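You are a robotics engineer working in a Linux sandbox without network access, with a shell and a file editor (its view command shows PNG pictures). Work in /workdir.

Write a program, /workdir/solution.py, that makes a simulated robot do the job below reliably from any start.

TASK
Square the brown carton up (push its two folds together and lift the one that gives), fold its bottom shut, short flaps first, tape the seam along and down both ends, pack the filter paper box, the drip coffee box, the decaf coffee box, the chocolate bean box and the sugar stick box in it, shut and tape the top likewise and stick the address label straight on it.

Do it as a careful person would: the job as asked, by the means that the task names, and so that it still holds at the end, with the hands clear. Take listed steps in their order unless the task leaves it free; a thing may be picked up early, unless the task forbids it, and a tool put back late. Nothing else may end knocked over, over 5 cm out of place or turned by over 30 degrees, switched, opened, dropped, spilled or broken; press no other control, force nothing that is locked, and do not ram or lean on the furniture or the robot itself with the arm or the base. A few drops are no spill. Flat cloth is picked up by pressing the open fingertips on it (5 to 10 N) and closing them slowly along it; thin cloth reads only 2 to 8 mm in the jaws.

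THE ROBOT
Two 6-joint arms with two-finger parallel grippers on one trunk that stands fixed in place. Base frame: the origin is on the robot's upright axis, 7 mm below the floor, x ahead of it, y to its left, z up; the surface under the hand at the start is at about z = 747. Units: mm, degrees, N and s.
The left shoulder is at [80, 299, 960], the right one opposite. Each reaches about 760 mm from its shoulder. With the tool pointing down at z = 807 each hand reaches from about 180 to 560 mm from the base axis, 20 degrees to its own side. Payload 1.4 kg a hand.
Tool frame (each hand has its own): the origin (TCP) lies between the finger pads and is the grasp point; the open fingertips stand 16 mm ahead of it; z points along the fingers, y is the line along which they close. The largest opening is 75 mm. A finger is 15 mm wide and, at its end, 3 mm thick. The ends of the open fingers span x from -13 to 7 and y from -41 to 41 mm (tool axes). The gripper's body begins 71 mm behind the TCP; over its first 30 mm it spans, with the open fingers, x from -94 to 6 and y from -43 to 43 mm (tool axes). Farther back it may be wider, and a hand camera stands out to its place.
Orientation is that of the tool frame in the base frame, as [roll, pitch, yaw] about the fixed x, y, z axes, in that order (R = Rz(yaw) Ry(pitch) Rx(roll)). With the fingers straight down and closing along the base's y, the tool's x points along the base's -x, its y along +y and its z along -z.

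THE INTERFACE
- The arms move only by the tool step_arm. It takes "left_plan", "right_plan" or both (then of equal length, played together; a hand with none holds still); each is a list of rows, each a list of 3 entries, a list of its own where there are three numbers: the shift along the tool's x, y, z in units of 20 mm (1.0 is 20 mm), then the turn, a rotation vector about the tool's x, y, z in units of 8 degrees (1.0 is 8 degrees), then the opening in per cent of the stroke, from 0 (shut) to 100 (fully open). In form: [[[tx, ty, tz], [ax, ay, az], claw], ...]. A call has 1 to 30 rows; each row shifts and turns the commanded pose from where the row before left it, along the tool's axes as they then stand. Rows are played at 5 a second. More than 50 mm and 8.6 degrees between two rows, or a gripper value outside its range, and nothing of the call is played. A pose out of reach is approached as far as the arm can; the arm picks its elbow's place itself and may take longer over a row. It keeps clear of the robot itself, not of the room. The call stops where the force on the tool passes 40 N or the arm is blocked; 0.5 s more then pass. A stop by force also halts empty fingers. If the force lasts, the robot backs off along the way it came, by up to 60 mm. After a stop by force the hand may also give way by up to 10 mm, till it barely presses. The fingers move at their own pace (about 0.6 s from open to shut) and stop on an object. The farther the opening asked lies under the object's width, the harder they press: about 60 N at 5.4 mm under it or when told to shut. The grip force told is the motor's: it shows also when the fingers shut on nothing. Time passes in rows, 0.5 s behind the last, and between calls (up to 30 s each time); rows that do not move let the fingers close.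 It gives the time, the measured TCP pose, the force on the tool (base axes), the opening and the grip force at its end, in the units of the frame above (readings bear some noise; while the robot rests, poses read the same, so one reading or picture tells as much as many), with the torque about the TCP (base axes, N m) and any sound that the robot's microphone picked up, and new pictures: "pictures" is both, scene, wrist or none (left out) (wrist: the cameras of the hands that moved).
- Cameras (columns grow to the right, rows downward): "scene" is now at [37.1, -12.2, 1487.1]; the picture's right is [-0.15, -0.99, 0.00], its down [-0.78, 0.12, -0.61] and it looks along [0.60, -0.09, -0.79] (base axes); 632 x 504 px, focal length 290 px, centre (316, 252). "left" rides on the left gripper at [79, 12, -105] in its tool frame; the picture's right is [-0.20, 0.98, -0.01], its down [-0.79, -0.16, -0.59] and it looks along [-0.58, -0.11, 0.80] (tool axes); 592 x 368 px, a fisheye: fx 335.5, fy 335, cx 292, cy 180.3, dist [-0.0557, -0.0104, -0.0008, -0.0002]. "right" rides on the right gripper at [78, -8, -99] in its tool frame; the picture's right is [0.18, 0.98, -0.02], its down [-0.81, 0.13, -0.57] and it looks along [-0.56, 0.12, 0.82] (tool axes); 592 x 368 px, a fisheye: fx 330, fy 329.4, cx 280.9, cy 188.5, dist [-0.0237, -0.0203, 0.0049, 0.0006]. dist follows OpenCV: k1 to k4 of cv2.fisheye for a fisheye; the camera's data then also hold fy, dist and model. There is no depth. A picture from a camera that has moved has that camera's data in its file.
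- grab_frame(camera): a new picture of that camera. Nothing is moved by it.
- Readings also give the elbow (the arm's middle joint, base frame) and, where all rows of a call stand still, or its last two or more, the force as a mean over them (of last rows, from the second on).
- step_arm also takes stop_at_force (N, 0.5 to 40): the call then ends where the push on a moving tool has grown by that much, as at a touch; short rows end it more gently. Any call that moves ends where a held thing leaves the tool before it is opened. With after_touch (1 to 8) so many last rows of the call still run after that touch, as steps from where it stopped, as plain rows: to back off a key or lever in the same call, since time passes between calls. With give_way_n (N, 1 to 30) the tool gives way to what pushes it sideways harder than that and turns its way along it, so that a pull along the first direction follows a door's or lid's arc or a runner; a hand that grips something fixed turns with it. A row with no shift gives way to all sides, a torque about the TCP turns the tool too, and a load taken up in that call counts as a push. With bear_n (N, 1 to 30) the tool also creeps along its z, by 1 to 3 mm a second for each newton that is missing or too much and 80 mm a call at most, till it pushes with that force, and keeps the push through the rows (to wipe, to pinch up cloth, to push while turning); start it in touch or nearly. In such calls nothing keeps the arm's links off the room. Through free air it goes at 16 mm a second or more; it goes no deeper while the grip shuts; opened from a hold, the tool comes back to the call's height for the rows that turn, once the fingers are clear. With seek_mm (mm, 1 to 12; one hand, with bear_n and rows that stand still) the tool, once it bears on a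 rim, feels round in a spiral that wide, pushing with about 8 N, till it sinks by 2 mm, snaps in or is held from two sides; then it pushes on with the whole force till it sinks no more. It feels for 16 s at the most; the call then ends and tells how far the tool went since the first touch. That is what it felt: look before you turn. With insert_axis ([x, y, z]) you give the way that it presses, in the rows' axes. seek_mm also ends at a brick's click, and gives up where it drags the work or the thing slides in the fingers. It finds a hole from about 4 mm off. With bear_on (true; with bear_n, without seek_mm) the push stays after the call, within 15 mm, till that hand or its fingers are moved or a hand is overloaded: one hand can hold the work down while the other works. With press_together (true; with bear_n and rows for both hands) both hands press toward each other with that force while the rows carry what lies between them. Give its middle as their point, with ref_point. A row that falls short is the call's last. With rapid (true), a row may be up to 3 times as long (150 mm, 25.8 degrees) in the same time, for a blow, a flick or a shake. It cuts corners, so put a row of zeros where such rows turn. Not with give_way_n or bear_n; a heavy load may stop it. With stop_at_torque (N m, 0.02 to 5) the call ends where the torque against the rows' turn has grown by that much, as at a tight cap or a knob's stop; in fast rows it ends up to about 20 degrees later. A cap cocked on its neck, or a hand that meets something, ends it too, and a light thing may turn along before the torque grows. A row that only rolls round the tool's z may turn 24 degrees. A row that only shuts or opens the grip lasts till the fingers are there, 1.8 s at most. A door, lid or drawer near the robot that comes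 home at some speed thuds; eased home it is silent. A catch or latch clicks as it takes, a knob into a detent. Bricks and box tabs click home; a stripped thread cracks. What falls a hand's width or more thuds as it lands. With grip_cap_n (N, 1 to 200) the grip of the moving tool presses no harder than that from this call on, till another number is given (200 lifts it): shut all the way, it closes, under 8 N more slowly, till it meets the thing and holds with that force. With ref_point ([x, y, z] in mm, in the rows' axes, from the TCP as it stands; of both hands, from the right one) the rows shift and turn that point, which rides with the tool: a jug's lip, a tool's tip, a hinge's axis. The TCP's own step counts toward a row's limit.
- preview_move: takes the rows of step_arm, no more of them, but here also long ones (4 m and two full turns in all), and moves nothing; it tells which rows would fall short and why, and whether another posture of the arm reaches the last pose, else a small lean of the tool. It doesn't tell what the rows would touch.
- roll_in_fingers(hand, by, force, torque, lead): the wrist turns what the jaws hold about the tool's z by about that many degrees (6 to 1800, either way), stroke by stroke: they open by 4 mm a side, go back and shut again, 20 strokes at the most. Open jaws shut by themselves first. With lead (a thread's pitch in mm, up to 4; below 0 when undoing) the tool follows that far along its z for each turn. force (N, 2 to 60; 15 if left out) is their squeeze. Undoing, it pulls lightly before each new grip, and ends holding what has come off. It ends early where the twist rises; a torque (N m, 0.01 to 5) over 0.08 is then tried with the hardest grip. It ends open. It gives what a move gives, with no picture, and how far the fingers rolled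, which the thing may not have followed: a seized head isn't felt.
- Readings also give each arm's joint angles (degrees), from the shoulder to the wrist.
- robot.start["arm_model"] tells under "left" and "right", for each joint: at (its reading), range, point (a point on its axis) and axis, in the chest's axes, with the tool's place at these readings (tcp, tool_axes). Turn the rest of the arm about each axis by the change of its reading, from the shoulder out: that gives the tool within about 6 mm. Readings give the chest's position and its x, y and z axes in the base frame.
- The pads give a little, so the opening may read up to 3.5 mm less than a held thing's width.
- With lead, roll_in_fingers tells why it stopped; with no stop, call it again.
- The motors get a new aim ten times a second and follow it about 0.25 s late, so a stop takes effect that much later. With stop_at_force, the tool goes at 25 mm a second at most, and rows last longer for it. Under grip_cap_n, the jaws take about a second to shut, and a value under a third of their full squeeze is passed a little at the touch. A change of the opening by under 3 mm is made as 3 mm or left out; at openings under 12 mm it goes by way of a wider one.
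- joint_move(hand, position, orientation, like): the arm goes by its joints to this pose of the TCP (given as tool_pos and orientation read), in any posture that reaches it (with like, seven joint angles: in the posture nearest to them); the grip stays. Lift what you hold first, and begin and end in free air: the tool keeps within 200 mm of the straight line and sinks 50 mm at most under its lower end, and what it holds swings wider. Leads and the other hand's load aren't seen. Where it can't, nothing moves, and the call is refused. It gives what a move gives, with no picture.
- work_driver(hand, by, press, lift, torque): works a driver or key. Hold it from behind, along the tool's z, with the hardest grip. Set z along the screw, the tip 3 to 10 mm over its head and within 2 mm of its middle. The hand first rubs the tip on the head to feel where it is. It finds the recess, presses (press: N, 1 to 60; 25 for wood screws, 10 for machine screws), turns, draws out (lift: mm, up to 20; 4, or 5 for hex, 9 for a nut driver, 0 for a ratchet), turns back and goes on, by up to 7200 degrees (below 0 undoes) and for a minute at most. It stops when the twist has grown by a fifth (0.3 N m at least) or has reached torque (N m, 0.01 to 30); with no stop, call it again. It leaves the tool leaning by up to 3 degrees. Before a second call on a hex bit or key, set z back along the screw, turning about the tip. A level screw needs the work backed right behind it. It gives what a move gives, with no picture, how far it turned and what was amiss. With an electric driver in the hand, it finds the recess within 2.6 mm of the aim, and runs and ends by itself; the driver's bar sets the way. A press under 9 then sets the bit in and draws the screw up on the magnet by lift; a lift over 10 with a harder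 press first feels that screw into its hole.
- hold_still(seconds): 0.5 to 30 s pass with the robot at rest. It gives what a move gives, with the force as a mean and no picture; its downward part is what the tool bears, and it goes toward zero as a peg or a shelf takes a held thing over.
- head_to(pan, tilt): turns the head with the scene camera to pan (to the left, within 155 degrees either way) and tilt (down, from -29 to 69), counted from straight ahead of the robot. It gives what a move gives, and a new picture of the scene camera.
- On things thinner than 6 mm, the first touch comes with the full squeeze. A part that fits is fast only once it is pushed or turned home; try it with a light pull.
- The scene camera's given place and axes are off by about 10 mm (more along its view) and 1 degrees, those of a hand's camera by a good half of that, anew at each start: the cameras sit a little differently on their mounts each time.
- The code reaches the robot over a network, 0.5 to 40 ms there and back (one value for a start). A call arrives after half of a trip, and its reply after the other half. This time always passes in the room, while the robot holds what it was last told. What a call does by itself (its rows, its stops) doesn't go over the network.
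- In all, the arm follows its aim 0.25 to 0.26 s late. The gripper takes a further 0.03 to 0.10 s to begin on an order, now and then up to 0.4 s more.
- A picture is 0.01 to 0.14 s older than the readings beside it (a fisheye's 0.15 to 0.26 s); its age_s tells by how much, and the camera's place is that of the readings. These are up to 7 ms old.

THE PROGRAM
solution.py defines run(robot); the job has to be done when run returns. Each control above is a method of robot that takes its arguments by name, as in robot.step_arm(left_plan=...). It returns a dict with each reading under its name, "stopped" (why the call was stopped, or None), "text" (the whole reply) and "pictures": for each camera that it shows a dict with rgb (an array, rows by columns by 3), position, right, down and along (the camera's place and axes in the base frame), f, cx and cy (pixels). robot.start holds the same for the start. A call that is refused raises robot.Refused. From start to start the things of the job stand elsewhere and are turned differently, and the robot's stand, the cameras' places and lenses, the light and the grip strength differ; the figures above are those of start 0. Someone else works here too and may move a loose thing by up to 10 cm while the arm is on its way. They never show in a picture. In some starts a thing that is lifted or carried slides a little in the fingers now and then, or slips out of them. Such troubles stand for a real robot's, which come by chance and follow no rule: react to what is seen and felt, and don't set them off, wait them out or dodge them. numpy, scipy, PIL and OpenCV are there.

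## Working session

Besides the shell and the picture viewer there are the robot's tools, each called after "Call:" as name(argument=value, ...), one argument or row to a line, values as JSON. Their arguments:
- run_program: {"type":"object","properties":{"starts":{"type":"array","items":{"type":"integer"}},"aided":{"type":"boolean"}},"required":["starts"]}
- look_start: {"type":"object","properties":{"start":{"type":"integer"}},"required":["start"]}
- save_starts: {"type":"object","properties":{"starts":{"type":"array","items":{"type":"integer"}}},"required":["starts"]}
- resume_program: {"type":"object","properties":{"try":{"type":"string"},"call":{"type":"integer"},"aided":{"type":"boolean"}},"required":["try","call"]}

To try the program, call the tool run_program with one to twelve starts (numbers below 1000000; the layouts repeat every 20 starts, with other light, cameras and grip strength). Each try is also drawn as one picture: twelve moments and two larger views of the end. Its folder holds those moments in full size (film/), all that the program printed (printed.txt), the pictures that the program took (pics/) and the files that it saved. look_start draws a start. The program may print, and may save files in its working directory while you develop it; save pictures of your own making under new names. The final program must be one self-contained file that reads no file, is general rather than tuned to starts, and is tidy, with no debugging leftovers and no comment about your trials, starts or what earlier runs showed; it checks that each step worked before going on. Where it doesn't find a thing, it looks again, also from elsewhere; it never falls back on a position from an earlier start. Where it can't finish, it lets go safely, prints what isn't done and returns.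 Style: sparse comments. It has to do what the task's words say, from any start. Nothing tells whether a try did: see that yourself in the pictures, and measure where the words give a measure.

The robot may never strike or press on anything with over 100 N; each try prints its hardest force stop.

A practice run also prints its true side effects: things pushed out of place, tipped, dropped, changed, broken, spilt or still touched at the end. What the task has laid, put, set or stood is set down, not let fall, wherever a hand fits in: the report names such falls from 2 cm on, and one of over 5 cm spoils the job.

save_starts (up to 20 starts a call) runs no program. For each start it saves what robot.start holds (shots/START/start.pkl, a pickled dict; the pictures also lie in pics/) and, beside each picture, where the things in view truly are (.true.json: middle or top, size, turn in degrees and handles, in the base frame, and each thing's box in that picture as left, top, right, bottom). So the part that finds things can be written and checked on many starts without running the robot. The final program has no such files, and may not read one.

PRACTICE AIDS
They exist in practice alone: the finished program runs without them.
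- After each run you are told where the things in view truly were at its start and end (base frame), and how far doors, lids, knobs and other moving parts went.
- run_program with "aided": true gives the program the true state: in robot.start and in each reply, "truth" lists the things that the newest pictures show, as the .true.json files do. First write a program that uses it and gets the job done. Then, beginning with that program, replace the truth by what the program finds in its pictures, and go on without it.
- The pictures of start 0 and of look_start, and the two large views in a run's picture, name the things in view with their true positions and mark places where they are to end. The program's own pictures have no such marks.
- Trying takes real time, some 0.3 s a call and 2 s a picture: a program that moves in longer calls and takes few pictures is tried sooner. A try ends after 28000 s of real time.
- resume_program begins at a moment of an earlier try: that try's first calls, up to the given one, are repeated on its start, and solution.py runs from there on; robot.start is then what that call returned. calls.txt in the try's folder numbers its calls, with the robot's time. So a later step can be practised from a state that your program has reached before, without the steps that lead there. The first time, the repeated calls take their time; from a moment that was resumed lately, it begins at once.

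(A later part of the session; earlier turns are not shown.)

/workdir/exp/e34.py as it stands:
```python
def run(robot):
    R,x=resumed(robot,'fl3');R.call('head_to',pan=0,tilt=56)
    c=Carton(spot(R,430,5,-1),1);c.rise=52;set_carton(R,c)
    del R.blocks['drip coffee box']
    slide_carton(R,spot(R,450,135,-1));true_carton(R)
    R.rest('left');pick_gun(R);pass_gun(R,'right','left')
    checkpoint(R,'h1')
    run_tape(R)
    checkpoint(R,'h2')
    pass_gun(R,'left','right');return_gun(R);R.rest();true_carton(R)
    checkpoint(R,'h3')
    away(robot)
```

```bash
cd /workdir && wc -l src/*.py exp/common.py exp/e34.py && cat mk.sh L
```

```text
  190 src/calib.py
   40 src/cam.py
  134 src/kin.py
  132 src/move.py
  186 src/plan.py
  220 src/rig.py
  169 src/tape.py
   48 src/things.py
   89 exp/common.py
   12 exp/e34.py
 1220 total
#!/bin/bash
cd /workdir; cat $(for f in $(cat src/ORDER); do echo src/$f.py; done) exp/common.py exp/$1.py > solution.py; python3 -m py_compile solution.py; python3 dry.py $2; date +%H:%M
#!/bin/bash
cd /workdir; for D in $(ls -d runs/* | tail -${1:-1}); do echo $D; cut -c1-${2:-260} $D/log.txt; done
```

```bash
cd /workdir && cat src/kin.py src/cam.py src/rig.py
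```

```text
import copy
import math
import time

import cv2
import numpy as np
from scipy.linalg import block_diag
from scipy.optimize import least_squares
from scipy.spatial.distance import cdist
from scipy.spatial.transform import Rotation

HANDS = ("left", "right")
UP = np.array([0.0, 0.0, 1.0])


def vec(*a):
    return np.array(a, float)


def unit(v):
    v = np.asarray(v, float)
    return v / np.linalg.norm(v)


def rot(axis, deg):
    return Rotation.from_rotvec(unit(axis) * math.radians(deg)).as_matrix()


def rotv(v):
    return Rotation.from_rotvec(np.radians(v)).as_matrix()


def logr(R):
    return np.degrees(Rotation.from_matrix(R).as_rotvec())


def pose(p, R=None):
    T = np.eye(4)
    T[:3, 3] = p
    if R is not None:
        T[:3, :3] = R
    return T


def inv(T):
    return pose(-T[:3, :3].T @ T[:3, 3], T[:3, :3].T)


def apply(T, p):
    return np.asarray(p, float) @ T[:3, :3].T + T[:3, 3]


def axes(z, x=None, y=None):
    z = unit(z)
    if x is not None:
        y = unit(np.cross(z, x))
    else:
        y = unit(y - z * np.dot(y, z))
    return np.column_stack([np.cross(y, z), y, z])


def blend(A, B, s):
    return pose(A[:3, 3] + s * (B[:3, 3] - A[:3, 3]), A[:3, :3] @ rotv(s * logr(A[:3, :3].T @ B[:3, :3])))


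def wrap(a, period=360.0):
    return (a + period / 2) % period - period / 2


UPPER, FORE, FORE_BEND, WRIST, REACH, OFFSET = 264.0, 252.2, 13.76, 74.0, 166.3, 44.0
LIMITS = np.array([[-148, 173], [-88, 118], [2, 175], [-88, 88], [2, 178], [-118, 118]], float)


def side(hand):
    return 1.0 if hand == "left" else -1.0


def rx(deg):
    c, s = math.cos(math.radians(deg)), math.sin(math.radians(deg))
    return np.array([[1, 0, 0], [0, c, -s], [0, s, c]])


def ry(deg):
    c, s = math.cos(math.radians(deg)), math.sin(math.radians(deg))
    return np.array([[c, 0, s], [0, 1, 0], [-s, 0, c]])


def rz(deg):
    c, s = math.cos(math.radians(deg)), math.sin(math.radians(deg))
    return np.array([[c, -s, 0], [s, c, 0], [0, 0, 1]])


def chain(hand, q):
    """Shoulder, elbow, wrist, knuckle and tool pose at these joint angles."""
    s = side(hand)
    R = rz(-s * q[0])
    shoulder = vec(60, 300 * s, 960) + 20 * R[:, 0]
    elbow = shoulder + UPPER * (R @ ry(q[1]))[:, 2]
    wrist = elbow + FORE * (R @ ry(q[1] + q[2] - FORE_BEND))[:, 2]
    R = R @ ry(q[1] + q[2] + q[3])
    knuckle = wrist + WRIST * R[:, 2]
    R = R @ rx(-s * (q[4] - 90)) @ rz(-s * q[5])
    return shoulder, elbow, wrist, knuckle, pose(knuckle + R @ vec(OFFSET, 0, REACH), R)


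def solve_arm(hand, T):
    s = side(hand)
    R = T[:3, :3]
    k = T[:3, 3] - R @ vec(OFFSET, 0, REACH) - vec(60, 300 * s, 960)
    turn = math.atan2(k[1], k[0])
    c, n = math.cos(turn), math.sin(turn)
    L = np.array([[c, n, 0], [-n, c, 0], [0, 0, 1]]) @ R
    swing = -math.asin(max(-1.0, min(1.0, L[1, 2])))
    pitch = math.atan2(L[0, 2], L[2, 2]) % (2 * math.pi)
    roll = math.atan2(L[1, 0], L[1, 1])
    r = math.hypot(k[0], k[1]) - 20 - WRIST * math.sin(pitch)
    h = k[2] - WRIST * math.cos(pitch)
    d = math.hypot(r, h)
    cos_bend = (d * d - UPPER ** 2 - FORE ** 2) / (2 * UPPER * FORE)
    bend = math.acos(max(-1.0, min(1.0, cos_bend)))
    lean = math.atan2(r, h) - math.atan2(FORE * math.sin(bend), UPPER + FORE * math.cos(bend))
    q = np.degrees([-s * turn, lean, bend, pitch - lean - bend, -s * swing, -s * roll])
    q += (0, 0, FORE_BEND, -FORE_BEND, 90, 0)
    margin = min((q - LIMITS[:, 0]).min(), (LIMITS[:, 1] - q).min(), (UPPER + FORE - 4 - d) / 2)
    return q, margin


def jacobian(hand, q):
    s = side(hand)
    shoulder, elbow, wrist, knuckle, T = chain(hand, q)
    R = rz(-s * q[0]) @ ry(q[1] + q[2] + q[3])
    spin = np.array([-s * UP, R[:, 1], R[:, 1], R[:, 1], -s * R[:, 0], -s * T[:3, 2]])
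    points = np.array([vec(60, 300 * s, 960), shoulder, elbow, wrist, knuckle, knuckle])
    return np.vstack([np.cross(spin, T[:3, 3] - points).T / 1000, spin.T])


class View:
    def __init__(self, pic):
        self.rgb = np.ascontiguousarray(pic["rgb"])
        M = np.column_stack([pic["right"], pic["down"], pic["along"]]).astype(float)
        u, _, vt = np.linalg.svd(M)
        self.T = pose(pic["position"], u @ vt)
        self.f = vec(pic["f"], pic.get("fy", pic["f"]))
        self.c = vec(pic["cx"], pic["cy"]) - 0.5
        self.k = np.array(pic["dist"], float) if "dist" in pic else None

    def bent(self, t):
        k, s = self.k, t * t
        return t * (1 + s * (k[0] + s * (k[1] + s * (k[2] + s * k[3]))))

    def project(self, P):
        Q = apply(inv(self.T), P)
        if self.k is None:
            return Q[..., :2] / np.maximum(Q[..., 2:], 1e-3) * self.f + self.c
        r = np.maximum(np.linalg.norm(Q[..., :2], axis=-1, keepdims=True), 1e-9)
        return Q[..., :2] / r * self.bent(np.minimum(np.arctan2(r, Q[..., 2:]), 1.35)) * self.f + self.c

    def rays(self, px):
        u = (np.asarray(px, float) - self.c) / self.f
        r = np.maximum(np.linalg.norm(u, axis=-1, keepdims=True), 1e-9)
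        if self.k is None:
            t = np.arctan(r)
        else:
            table = np.linspace(0, 1.35, 400)
            t = np.interp(r, np.maximum.accumulate(self.bent(table)), table)
        return np.concatenate([u / r * np.sin(t), np.cos(t)], -1) @ self.T[:3, :3].T

    def on_plane(self, px, point, normal=UP):
        d, o = self.rays(px), self.T[:3, 3]
        return o + d * (np.dot(np.asarray(point, float) - o, normal) / (d @ normal))[..., None]

    def sample(self, P, image=None):
        uv = self.project(P).astype(np.float32)
        return cv2.remap(self.rgb if image is None else image, uv[..., 0], uv[..., 1], cv2.INTER_LINEAR)


class Trouble(Exception):
    pass


def reading(reply, hand):
    R = Rotation.from_euler("xyz", reply[hand + "_orientation"], degrees=True).as_matrix()
    return pose(reply[hand + "_tool_pos"], R)


def gap(A, B):
    return np.linalg.norm(B[:3, 3] - A[:3, 3]), np.linalg.norm(logr(A[:3, :3].T @ B[:3, :3]))


def nudge(a):
    return pose(a[:3], rotv(a[3:6]))


DOWN = axes((0, 0, -1), x=(-1, 0, 0))
STIFFNESS = np.radians([80.0, 80.0, 80.0, 10.0, 10.0, 10.0])
FRICTION = vec(0.33, 0.85, 0.6, 0.55, 0.55, 0.6)
SAG = vec(0, 0.1, 0.02, 0.35, 0.4, 0.3)
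BACKLASH = vec(0.17, 0.04, 0, 0.04, 0.07, 0.05)
STROKE = 75.0


def droop(hand, q):
    weight = vec(0, 0, -10)
    lever = chain(hand, q)[-1][:3, :3] @ vec(-0.035, 0, -0.1)
    return SAG * (jacobian(hand, q).T @ np.r_[weight, np.cross(lever, weight)])


class Arm:
    """One arm: its calibration, and what it was last told."""

    def __init__(self, hand, reply):
        self.hand = hand
        self.zero = np.zeros(6)
        self.mount = inv(reading(reply, hand)) @ View(reply["pictures"][hand]).T
        self.sent = reading(reply, hand)
        self.q = solve_arm(hand, self.sent)[0]
        self.heading = np.zeros(6)
        self.trim = np.zeros(6)
        self.push = np.zeros(6)
        self.load = (0.0, np.zeros(3))
        self.width = min(STROKE, reply[hand + "_opening"])

    def true_pose(self, q):
        return chain(self.hand, q + self.zero + droop(self.hand, q) - BACKLASH * self.heading)[-1]

    @property
    def aim(self):
        return chain(self.hand, self.q + self.zero + droop(self.hand, self.q))[-1]

    def motor_angles(self, T):
        q, margin = solve_arm(self.hand, T)
        if margin < -0.5:
            raise Trouble("the %s hand cannot reach %s" % (self.hand, T[:3, 3].round()))
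        return q - self.zero - droop(self.hand, q)

    def strain(self, q, T, push):
        lift = self.load[0] * UP
        return jacobian(self.hand, q).T @ (push + np.r_[lift, np.cross(T[:3, :3] @ self.load[1] / 1000, lift)]) / STIFFNESS

    def strained(self, goal):
        q = solve_arm(self.hand, goal.T)[0]
        return q + self.strain(q, goal.T, goal.push)

    def rows(self, T, width, push):
        """Rows toward true pose T, led so as to beat the joints' friction and to push as asked."""
        q = self.motor_angles(T)
        self.heading = np.clip(self.heading + 5 * (q - self.q), -1, 1)
        self.trim *= np.exp(-np.abs(q - self.q) / 3)
        self.q, self.width, self.push = q, width, push
        lead = (FRICTION + BACKLASH) * self.heading + self.trim + self.strain(q, T, push)
        q = np.clip(q + lead, LIMITS[:, 0] + 0.3, LIMITS[:, 1] - 0.3)
        q[2] = max(q[2], FORE_BEND + 8)
        return chain(self.hand, q)[-1]


class Rig:
    def __init__(self, robot):
        self.robot = robot
        self.last = robot.start
        self.arms = {h: Arm(h, robot.start) for h in HANDS}
        self.head = np.eye(4)
        self.heard = []

    def call(self, name, **kw):
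        reply = getattr(self.robot, name)(**kw)
        for line in reply["text"].splitlines():
            if line.startswith("heard: "):
                self.heard += line[7:].split(", ")
        if "left_tool_pos" in reply:
            self.last = reply
        return reply

    def joints(self, hand):
        return solve_arm(hand, reading(self.last, hand))[0]

    def at(self, hand):
        return self.arms[hand].true_pose(self.joints(hand))

    def aim(self, hand):
        return self.arms[hand].aim

    def opening(self, hand):
        return self.last[hand + "_opening"]

    def play(self, paths, **kw):
        """paths: for each hand a list of (true pose, opening in mm, wrench), all of one length."""
        goals = {h: [(self.arms[h].rows(*step), step[1]) for step in path] for h, path in paths.items()}
        marks = {h: [(self.arms[h].sent, None)] for h in paths}
        for i in range(len(next(iter(paths.values())))):
            spans = [gap(marks[h][-1][0], goals[h][i][0]) for h in paths]
            n = max(1, math.ceil(max(max(d / 49, a / 8.4) for d, a in spans)))
            for h in paths:
                A, (B, width) = marks[h][-1][0], goals[h][i]
                marks[h] += [(blend(A, B, (k + 1) / n), width) for k in range(n)]
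        total = len(next(iter(marks.values()))) - 1
        size = math.ceil(total / math.ceil(total / 30))
        for first in range(0, total, size):
            plans = {}
            for h in paths:
                part = marks[h][first:first + size + 1]
                steps = [(inv(A) @ B, width) for (A, _), (B, width) in zip(part, part[1:])]
                plans[h + "_plan"] = [[(D[:3, 3] / 20).tolist(), (logr(D[:3, :3]) / 8).tolist(),
                                       float(np.clip(100 * width / STROKE, 0, 100))] for D, width in steps]
                self.arms[h].sent = part[-1][0]
            reply = self.call("step_arm", **plans, **kw)
            if reply["stopped"] or "out of reach" in reply["text"]:
                for h in paths:
                    self.resync(h)
                raise Trouble(reply["stopped"] or "an arm fell short of its goal")

    def resync(self, hand):
        arm = self.arms[hand]
        arm.sent, arm.q = reading(self.last, hand), self.joints(hand)
        arm.trim, arm.push = np.zeros(6), np.zeros(6)
        try:
            self.call("joint_move", hand=hand, position=list(self.last[hand + "_tool_pos"]),
                      orientation=list(self.last[hand + "_orientation"]), like=list(self.last[hand + "_joint angles"]))
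        except self.robot.Refused as e:
            note("resync refused", e)

    def leg(self, hand, A, B, speed, joints):
        d, a = gap(A, B)
        n = max(1, math.ceil(max(5 * d / speed, a / min(7.5, max(2.5, speed / 12)))))
        if not joints:
            return n, lambda s: blend(A, B, s)
        qa, qb = solve_arm(hand, A)[0], solve_arm(hand, B)[0]
        return math.ceil(1.1 * n), lambda s: chain(hand, qa + s * (qb - qa))[-1]

    def move(self, goals, speed=150, joints=False, dwell=0, **kw):
        """goals: for each hand a list of Goal; the hands pass their goals together."""
        goals = {h: [g if isinstance(g, Goal) else Goal(g) for g in (G if isinstance(G, list) else [G])]
                 for h, G in goals.items()}
        now = {h: (self.aim(h), self.arms[h].width, self.arms[h].push) for h in goals}
        paths = {h: [] for h in goals}
        for i in range(max(map(len, goals.values()))):
            stage = {h: G[min(i, len(G) - 1)] for h, G in goals.items()}
            pace = min([g.speed for g in stage.values() if g.speed] or [speed])
            for h, g in stage.items():
                self.arms[h].motor_angles(g.T)
            legs = {h: self.leg(h, now[h][0], g.T, pace, joints) for h, g in stage.items()}
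            n = max([k for k, _ in legs.values()]
                    + [math.ceil(np.linalg.norm((g.push - now[h][2])[:3]) / 4) for h, g in stage.items()])
            for h, g in stage.items():
                _, width, push = now[h]
                width = width if g.width is None else g.width
                paths[h] += [(legs[h][1](s), width, push + s * (g.push - push)) for s in np.arange(1, n + 1) / n]
                now[h] = (g.T, width, g.push)
        for h, path in paths.items():
            path += path[-1:] * dwell
            for T, _, _ in path:
                if solve_arm(h, T)[1] < -0.5:
                    raise Trouble("the %s hand cannot pass %s" % (h, T[:3, 3].round()))
        return self.play(paths, **kw)

    def go(self, hand, T, width=None, push=None, **kw):
        return self.move({hand: Goal(T, width, push)}, **kw)

    def grip(self, hand, width, **kw):
        arm = self.arms[hand]
        return self.play({hand: [(arm.aim, width, arm.push)] * 4}, **kw)

    def settle(self, *hands, within=1.2, tries=3):
        for _ in range(tries):
            off = [h for h in hands if gap(self.at(h), self.aim(h))[0] > within]
            if not off:
                break
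            for h in off:
                arm = self.arms[h]
                error = arm.q + BACKLASH * arm.heading - self.joints(h)
                far = np.abs(error) > 0.1
                flip = far & (np.sign(error) * arm.heading < 0.9)
                arm.trim = np.clip(np.where(flip, 0, arm.trim + 0.8 * error * far), -2, 2)
                arm.heading = np.where(far, np.sign(error), arm.heading)
            self.play({h: [(self.aim(h), self.arms[h].width, self.arms[h].push)] for h in off})

    def look(self, camera):
        view = View(self.call("grab_frame", camera=camera)["pictures"][camera])
        view.camera = camera
        if camera == "scene":
            view.given = view.T
            view.T = view.T @ self.head
        else:
            view.q, view.heading = self.joints(camera), self.arms[camera].heading.copy()
            view.T = self.at(camera) @ self.arms[camera].mount
        view.hands = {h: (solve_arm(h, self.at(h))[0], self.opening(h)) for h in HANDS}
        return view


class Goal:
    """A true tool pose, an opening, and a force (base axes) to exert at a point (tool axes)."""

    def __init__(self, T, width=None, push=None, speed=None, at=(0, 0, 14)):
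        self.T, self.width, self.speed = T, width, speed
        self.push = np.zeros(6) if push is None else np.r_[push, np.cross(T[:3, :3] @ at / 1000, push)]
```

```bash
cd /workdir && cat src/plan.py src/things.py src/move.py
```

```text
NOTHING = np.zeros((0, 4))


class Block:
    def __init__(self, T, size):
        self.T, self.size = T, np.asarray(size, float)

    def corners(self):
        return apply(self.T, (np.indices((2, 2, 2)).reshape(3, 8).T - 0.5) * self.size)

    def balls(self, step=35):
        grid = np.meshgrid(*[np.linspace(-s / 2, s / 2, 2 + int(s / step)) for s in self.size])
        return np.c_[apply(self.T, np.reshape(grid, (3, -1)).T), np.zeros(grid[0].size)]


class Solids:
    """Blocks and balls to keep clear of."""

    def __init__(self, blocks, balls=NOTHING):
        self.blocks, self.balls = list(blocks), balls
        self.axes = np.hstack([np.zeros((3, 0))] + [b.T[:3, :3] for b in blocks])
        self.middle = np.ravel([b.T[:3, 3] @ b.T[:3, :3] for b in blocks])
        self.half = np.ravel([b.size / 2 for b in blocks])

    def gaps(self, balls):
        near = np.full(len(balls), 1e3)
        if self.blocks:
            d = (np.abs(balls[:, :3] @ self.axes - self.middle) - self.half).reshape(len(balls), -1, 3)
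            near = (np.sqrt((np.maximum(d, 0) ** 2).sum(2)) + np.minimum(d.max(2), 0)).min(1)
        if len(self.balls):
            near = np.minimum(near, (cdist(balls[:, :3], self.balls[:, :3]) - self.balls[:, 3]).min(1))
        return near - balls[:, 3]

    def room(self, balls):
        return self.gaps(balls).min()


FINGER = np.array([[5, -14, 2], [-2, -14, 2], [5, -5, 2.5], [-9, -5, 2.5], [4, 5, 3], [-19, 5, 3], [3, 20, 4],
                   [-14, 20, 4], [-32, 20, 4], [0, 38, 7], [-25, 38, 7], [-50, 40, 7], [-6, 58, 13], [-30, 58, 13],
                   [-58, 58, 13], [-85, 61, 12]], float)
PALM = np.array([[x, y, -79, 11] for x in (-4, -44, -84) for y in (-33, 0, 33)]
                + [[-44, 0, -z, 31] for z in (105, 135, 166)]
                + [[-83, 0, -100, 14], [15, 0, -122, 9], [50, 0, -122, 9], [87, 0, -116, 26]], float)
TRUNK = [Block(pose((-60, 0, 880)), (430, 820, 32)), Block(pose((-20, 0, 1200)), (80, 80, 700))]


def moved(T, balls):
    return np.column_stack([apply(T, balls[:, :3]), balls[:, 3]])


def hand_balls(width):
    """Balls that fill a hand, from the fingertips back."""
    x, h, r = np.repeat(FINGER, 2, axis=0).T
    return np.vstack([np.c_[x, np.resize([1, -1], len(x)) * (width / 2 + r), -h, r], PALM])


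def arm_balls(hand, q, tool_balls, whole=False):
    shoulder, elbow, wrist, knuckle, T = chain(hand, q)
    plane = rz(-side(hand) * q[0])
    motor = knuckle + 0.15 * (wrist - knuckle) - np.outer((52, 76), plane @ ry(q[1] + q[2] + q[3])[:, 0])
    fore = wrist + np.outer((0, 0.2, 0.4, 0.6, 0.8), elbow - 60 * plane @ ry(q[1] + q[2])[:, 0] - wrist)
    upper = elbow + np.outer((0, 0.25, 0.5, 0.72, 0.94, 1.15), shoulder - elbow)
    links = np.column_stack([np.vstack([motor, fore, upper]), (34, 34, 38, 35, 35, 44, 48, 50, 44, 44, 46, 46, 46)])
    return np.vstack([moved(T, tool_balls), links if whole else links[:-3]])


def ease(hand, T, tool_balls, solids):
    """How far (mm) a pose is from the joints' limits, from the solids and from the arm's own root."""
    q, margin = solve_arm(hand, T)
    if margin < 0:
        return margin - 100
    balls = arm_balls(hand, q, tool_balls, whole=True)
    return min(3 * margin, solids.room(balls[:-3]), Solids([], balls[-6:]).room(balls[:len(tool_balls)]))


def search(score, low, high, enough=np.inf, samples=300, seeds=()):
    """The best score within the bounds, and where: random samples, then hill climbing from the best."""
    dice = np.random.default_rng(0)
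    low, high = np.array(low, float), np.array(high, float)
    starts = [np.array(s, float) for s in seeds] + list(dice.uniform(low, high, (samples, len(low))))
    found = []
    for best, v in sorted(((score(v), v) for v in starts), key=lambda o: -o[0])[:4]:
        for step in 0.15 * np.geomspace(1, 0.05, 40 * len(low)):
            if best >= enough:
                return best, v
            u = np.clip(v + dice.normal(0, step * (high - low)) * (dice.random(len(low)) < 0.6), low, high)
            value = score(u)
            if value > best:
                best, v = value, u
        found.append((best, v))
    return max(found, key=lambda o: o[0])


def route(hand, a, b, tool_balls, solids, margin=25):
    """Joint-space way from a to b that keeps clear; near its ends it may be as tight as they are."""
    ends = [(chain(hand, q)[-1], solids.room(arm_balls(hand, q, tool_balls)) - 2) for q in (a, b)]
    weights = vec(1.3, 1.3, 1, 0.8, 0.7, 0.6)

    def free(p, q):
        n = 2 + int(np.abs((q - p) * weights).max() / 2.5)
        for s in sorted(np.linspace(0, 1, n), key=lambda s: abs(s - 0.5)):
            T = chain(hand, p + s * (q - p))[-1]
            need = min([margin] + [c + 0.15 * np.dot(gap(T, E), (1, 2)) for E, c in ends])
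            balls = arm_balls(hand, p + s * (q - p), tool_balls, whole=True)
            if solids.room(balls[:-3]) < need or Solids([], balls[-6:]).room(balls[:len(tool_balls)]) < 0:
                return False
        return True

    if free(a, b):
        return [b]
    dice = np.random.default_rng(0)
    low, high = np.maximum(LIMITS[:, 0], (-70, -45, 30, -80, 0, -118)) + 4, LIMITS[:, 1] - 4
    trees = [[[a]], [[b]]]
    for attempt in range(2500):
        grown, other = trees[attempt % 2], trees[1 - attempt % 2]
        stem = grown[dice.integers(len(grown)) if attempt > 20 else 0]
        q = stem[-1] + dice.choice((0.3, 1, 1)) * (dice.uniform(0, 0.5) * (other[0][0] - stem[-1])
                                                   + dice.normal((0, -6, -4, 0, 0, 0), 12))
        q = np.clip(q, low, high)
        if not free(stem[-1], q):
            continue
        grown.append(stem + [q])
        for twig in sorted(other, key=lambda t: np.linalg.norm((t[-1] - q) * weights))[:2]:
            if free(q, twig[-1]):
                way = (grown[-1] + twig[::-1])[::-1 if attempt % 2 else 1]
                short, i = [], 0
                while i < len(way) - 1:
                    i = next(j for j in range(len(way) - 1, i, -1) if j == i + 1 or free(way[i], way[j]))
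                    short.append(way[i])
                return short
    raise Trouble("the %s arm finds no free way" % hand)


def tip(p, R):
    """The tool pose that has the fingertips at p."""
    return pose(p, R) @ pose((0, 0, -16))


def raised(T, z):
    return pose((0, 0, z)) @ T


def slant(bearing, tilt, spin):
    """Tool axes: fingers down, the camera turned by spin from the robot's side, then tipped toward a bearing."""
    return rz(bearing) @ ry(-tilt) @ rz(spin - bearing) @ DOWN


def heading(T):
    return math.degrees(math.atan2(T[1, 0], T[0, 0]))


class Cell(Rig):
    """The robot among the things that it knows of."""

    def __init__(self, robot):
        super().__init__(robot)
        self.table = None
        self.blocks = {"trunk": TRUNK}
        self.held = {h: NOTHING for h in HANDS}

    def solids(self, *skip, beside=None):
        blocks = [b for name, group in self.blocks.items() if name not in skip for b in group]
        if beside is None:
            return Solids(blocks)
        other = HANDS[1 - HANDS.index(beside)]
        return Solids(blocks, arm_balls(other, solve_arm(other, self.at(other))[0], self.tool_balls(other), whole=True))

    def tool_balls(self, hand, width=0):
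        return np.vstack([hand_balls(max(self.opening(hand), width)), self.held[hand]])

    def hold(self, hand, balls=NOTHING, weight=0.0, middle=(0, 0, 0)):
        self.held[hand], self.arms[hand].load = balls, (weight, np.array(middle, float))

    def travel(self, hand, T, width=None, speed=200, **kw):
        self.arms[hand].motor_angles(T)
        way = route(hand, solve_arm(hand, self.aim(hand))[0], solve_arm(hand, T)[0], self.tool_balls(hand, width or 0),
                    self.solids(beside=hand))
        return self.move({hand: [Goal(chain(hand, q)[-1], width) for q in way]}, joints=True, speed=speed, **kw)

    def rest(self, *hands):
        for h in hands or HANDS:
            T = chain(h, vec(*PARK))[-1]
            if gap(T, self.aim(h))[0] > 15:
                self.travel(h, T)


LONG, WIDE, HIGH, FLAP, BOARD = 227.0, 157.0, 101.0, 76.0, 3.5


class Carton:
    """The squared carton. place: on the table under its middle, y along it; turns: quarter rolls about y."""

    def __init__(self, place, turns=0, taped=0):
        self.place, self.turns, self.taped = place, turns, taped
        self.rise = FLAP

    @property
    def ends(self):
        """How far it reaches along its own axis, at the bottom and at the top."""
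        bottom = BOARD if self.taped else self.rise
        return -HIGH / 2 - bottom, HIGH / 2 + (self.rise if self.taped else FLAP)

    @property
    def body(self):
        height = (WIDE / 2, HIGH / 2 + FLAP, WIDE / 2, HIGH / 2 + BOARD)[self.turns]
        return self.place @ pose((0, 0, height), ry(90 * self.turns + 90))

    @property
    def rim(self):
        return pose(self.body[:3, 3] + (0, 0, HIGH / 2 + 1), self.place[:3, :3])

    @property
    def block(self):
        low, high = self.ends
        return Block(self.body @ pose((0, 0, (low + high) / 2)), (WIDE + 2, LONG + 6, high - low))

    def at(self, place, turns=0):
        other = copy.copy(self)
        other.place, other.turns = place, self.turns + turns
        return other


ROLLER, ROLLER_RADIUS = vec(140, -47, 0), 12.0
GUN_WEIGHT, GUN_MIDDLE = 4.6, vec(18, -3, -5)
GUN_BALLS = np.array([[x, -18, 0, 18] for x in range(-140, -20, 25)]
                     + [[31 + 35 * math.cos(a), 12 + 35 * math.sin(a), 0, 32] for a in np.arange(0, 6.28, 0.8)]
                     + [[110, -30, 0, 28], [140, -47, 15, 14], [140, -47, -15, 14]], float)


def gun_blocks(G):
    parts = ((-90, -18, -5), (135, 24, 40)), ((31, 8, 0), (112, 112, 58)), ((115, -35, 0), (80, 50, 58))
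    return [Block(G @ pose(middle), size) for middle, size in parts]


def spot(cell, x, y, yaw=0):
    return pose((x, y, cell.table), rz(yaw))


def together(cell, stages, **kw):
    return cell.move({h: [stage[h] for stage in stages] for h in HANDS}, **kw)


def set_carton(cell, carton):
    cell.carton, cell.blocks["carton"] = carton, [carton.block]


def slide_path(cell, goal):
    """Places on the way to goal: the fingertips skid across the walls, so the carton only turns or goes endways."""
    carton, start = cell.carton, cell.carton.place
    shift = goal[:3, 3] - start[:3, 3]
    balls = moved(inv(start), carton.block.balls(25))
    balls, solids = balls[balls[:, 2] < 45], cell.solids("carton", "table")

    def places(v):
        bend = start[:3, 3] + rz(v[0]) @ vec(0, v[1], 0)
        end = bend + rz(v[2])[:, 1] * np.dot(goal[:3, 3] - bend, rz(v[2])[:, 1])
        return [start, pose(start[:3, 3], rz(v[0])), pose(bend, rz(v[0])), pose(bend, rz(v[2])), pose(end, rz(v[2])),
                pose(end, goal[:3, :3])]

    def score(v):
        way = places(v)
        cost = sum(np.dot(gap(A, B), (0.05, 0.15)) for A, B in zip(way, way[1:])) + max(gap(way[-1], goal)[0] - 3, 0)
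        between = np.vstack([moved(blend(A, B, s), balls) for A, B in zip(way, way[1:]) for s in (0.5, 1)])
        stray = abs(way[2][1, 3] - 70) - max(90, abs(start[1, 3] - 70))
        return -cost - 4 * max(tight - solids.room(between), 0) - 2 * max(stray, 0)

    tight = min(10, solids.room(moved(start, balls)), solids.room(moved(goal, balls)))
    straight = np.clip(wrap(math.degrees(math.atan2(shift[1], shift[0])) - 90, 180), -30, 30)
    seeds = [(straight, 0, straight), (heading(start), 0, heading(goal))]
    return places(search(score, (-30, -200, -30), (30, 200, 30), samples=60, seeds=seeds)[1])


def slide_grip(cell, hand, path):
    s, height = side(hand), 100 if cell.carton.turns == 1 else 80
    balls, solids = hand_balls(68), cell.solids("carton")
    own = Solids([cell.carton.at(np.eye(4)).block])

    def grip(v):
        R = ry(-v[1]) @ axes(rx(-s * abs(v[0])) @ -UP, x=(0, v[0], 0))
        return tip((0, s * (LONG / 2 + 2), height), R)

    def score(v):
        H = grip(v)
        poses = [C @ H for C in path] + [C @ pose((0, 25 * s, 0)) @ H for C in (path[0], path[-1])]
        return min([5 * own.room(moved(H, balls[18:]))] + [ease(hand, T, balls, solids) for T in poses])

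    value, v = search(score, (-80, -10), (80, 30), enough=35, samples=40)
    if value < 2:
        raise Trouble("the %s hand cannot get at the carton's end" % hand)
    return grip(v)


def slide_carton(cell, goal, force=3):
    path = slide_path(cell, goal)
    grips = {h: slide_grip(cell, h, path) for h in HANDS}

    def stage(C, off=0, push=0):
        return {h: Goal(C @ pose((0, off * side(h), 0)) @ grips[h], 68, -push * side(h) * C[:3, 1]) for h in HANDS}

    for h in HANDS:
        cell.travel(h, stage(path[0], 25)[h].T, 68)
    fine = [blend(A, B, s) for A, B in zip(path, path[1:]) for s in np.linspace(0, 1, 2 + int(gap(A, B)[1] / 5))[1:]]
    together(cell, [stage(path[0]), stage(path[0], 0, force)] + [stage(C, 0, force) for C in fine], speed=50, dwell=2)
    together(cell, [stage(path[-1]), stage(path[-1], 25)], speed=50)
    set_carton(cell, cell.carton.at(path[-1]))


def roll_path(cell, before, after, steps):
    """Poses of the carton's body on a quarter roll, just clear of the table."""
    corners = np.array([[x, 0, z] for x in (-WIDE / 2, WIDE / 2) for z in before.ends])
    way = [blend(before.body, after.body, s) for s in np.linspace(0, 1, steps + 1)]
    return [before.body] + [raised(T, cell.table + 14 - apply(T, corners)[:, 2].min()) for T in way] + [after.body]


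def hug_way(hand, path, spin, most):
    """Tool poses that keep the open fingertips on an end wall, level enough not to skid."""
    flat = axes((0, -side(hand), 0), x=UP) @ rz(spin)
    free = vec(WIDE / 2 - 20, 0, HIGH / 2 - 14) - np.abs(flat[:, 1]) * 27
    touch = vec(0, side(hand) * LONG / 2, 0) + np.clip(path[0][2, :3] + path[-1][2, :3], -1, 1) * np.minimum(free, 30)
    corner = vec(7 if most < 0 else -3, 0, 16)
    way = []
    for K in path:
        R = K[:3, :3] @ flat
        rise = -R[2, 0] * np.sign(most)
        tilt = min(abs(most), math.degrees(math.asin(0.23 / max(rise, -2.5 * rise, 0.23))))
        way.append(pose(apply(K, touch), R @ ry(math.copysign(tilt, most))) @ pose(-corner))
    return way


def hug_grip(cell, hand, before, after):
    path, balls, solids = roll_path(cell, before, after, 4), hand_balls(50), cell.solids("carton")

    def score(v):
        way = hug_way(hand, path, *v)
        value = 45 - np.abs(np.diff([solve_arm(hand, T)[0] for T in way], axis=0)).max() / 2
        for T in [way[0] @ pose((0, 0, -18)), way[-1] @ pose((0, 0, -18))] + way:
            value = min(value, ease(hand, T, balls, solids))
            if value < -110:
                break
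        return value

    return search(score, (0, -35), (360, 24), enough=25, samples=120)


def roll_carton(cell, place, force=6):
    before, after = cell.carton, cell.carton.at(place, 1)
    path = roll_path(cell, before, after, 12)
    ways = {}
    for h in HANDS:
        value, v = hug_grip(cell, h, before, after)
        note('hug', h, round(value), v)
        if value < 2:
            raise Trouble("the %s hand cannot roll the carton here" % h)
        ways[h] = hug_way(h, path, *v)

    def stage(i, off=0, push=0):
        return {h: Goal(ways[h][i] @ pose((0, 0, -off)), 50, -push * side(h) * path[i][:3, 1]) for h in HANDS}

    for h in HANDS:
        cell.travel(h, stage(0, 18)[h].T, 50)
    together(cell, [stage(0), stage(0, 0, force)], speed=40, dwell=2)
    together(cell, [stage(i, 0, force) for i in range(1, len(path))], speed=60, dwell=3)
    together(cell, [stage(-1), stage(-1, 18)], speed=40)
    set_carton(cell, after)
```

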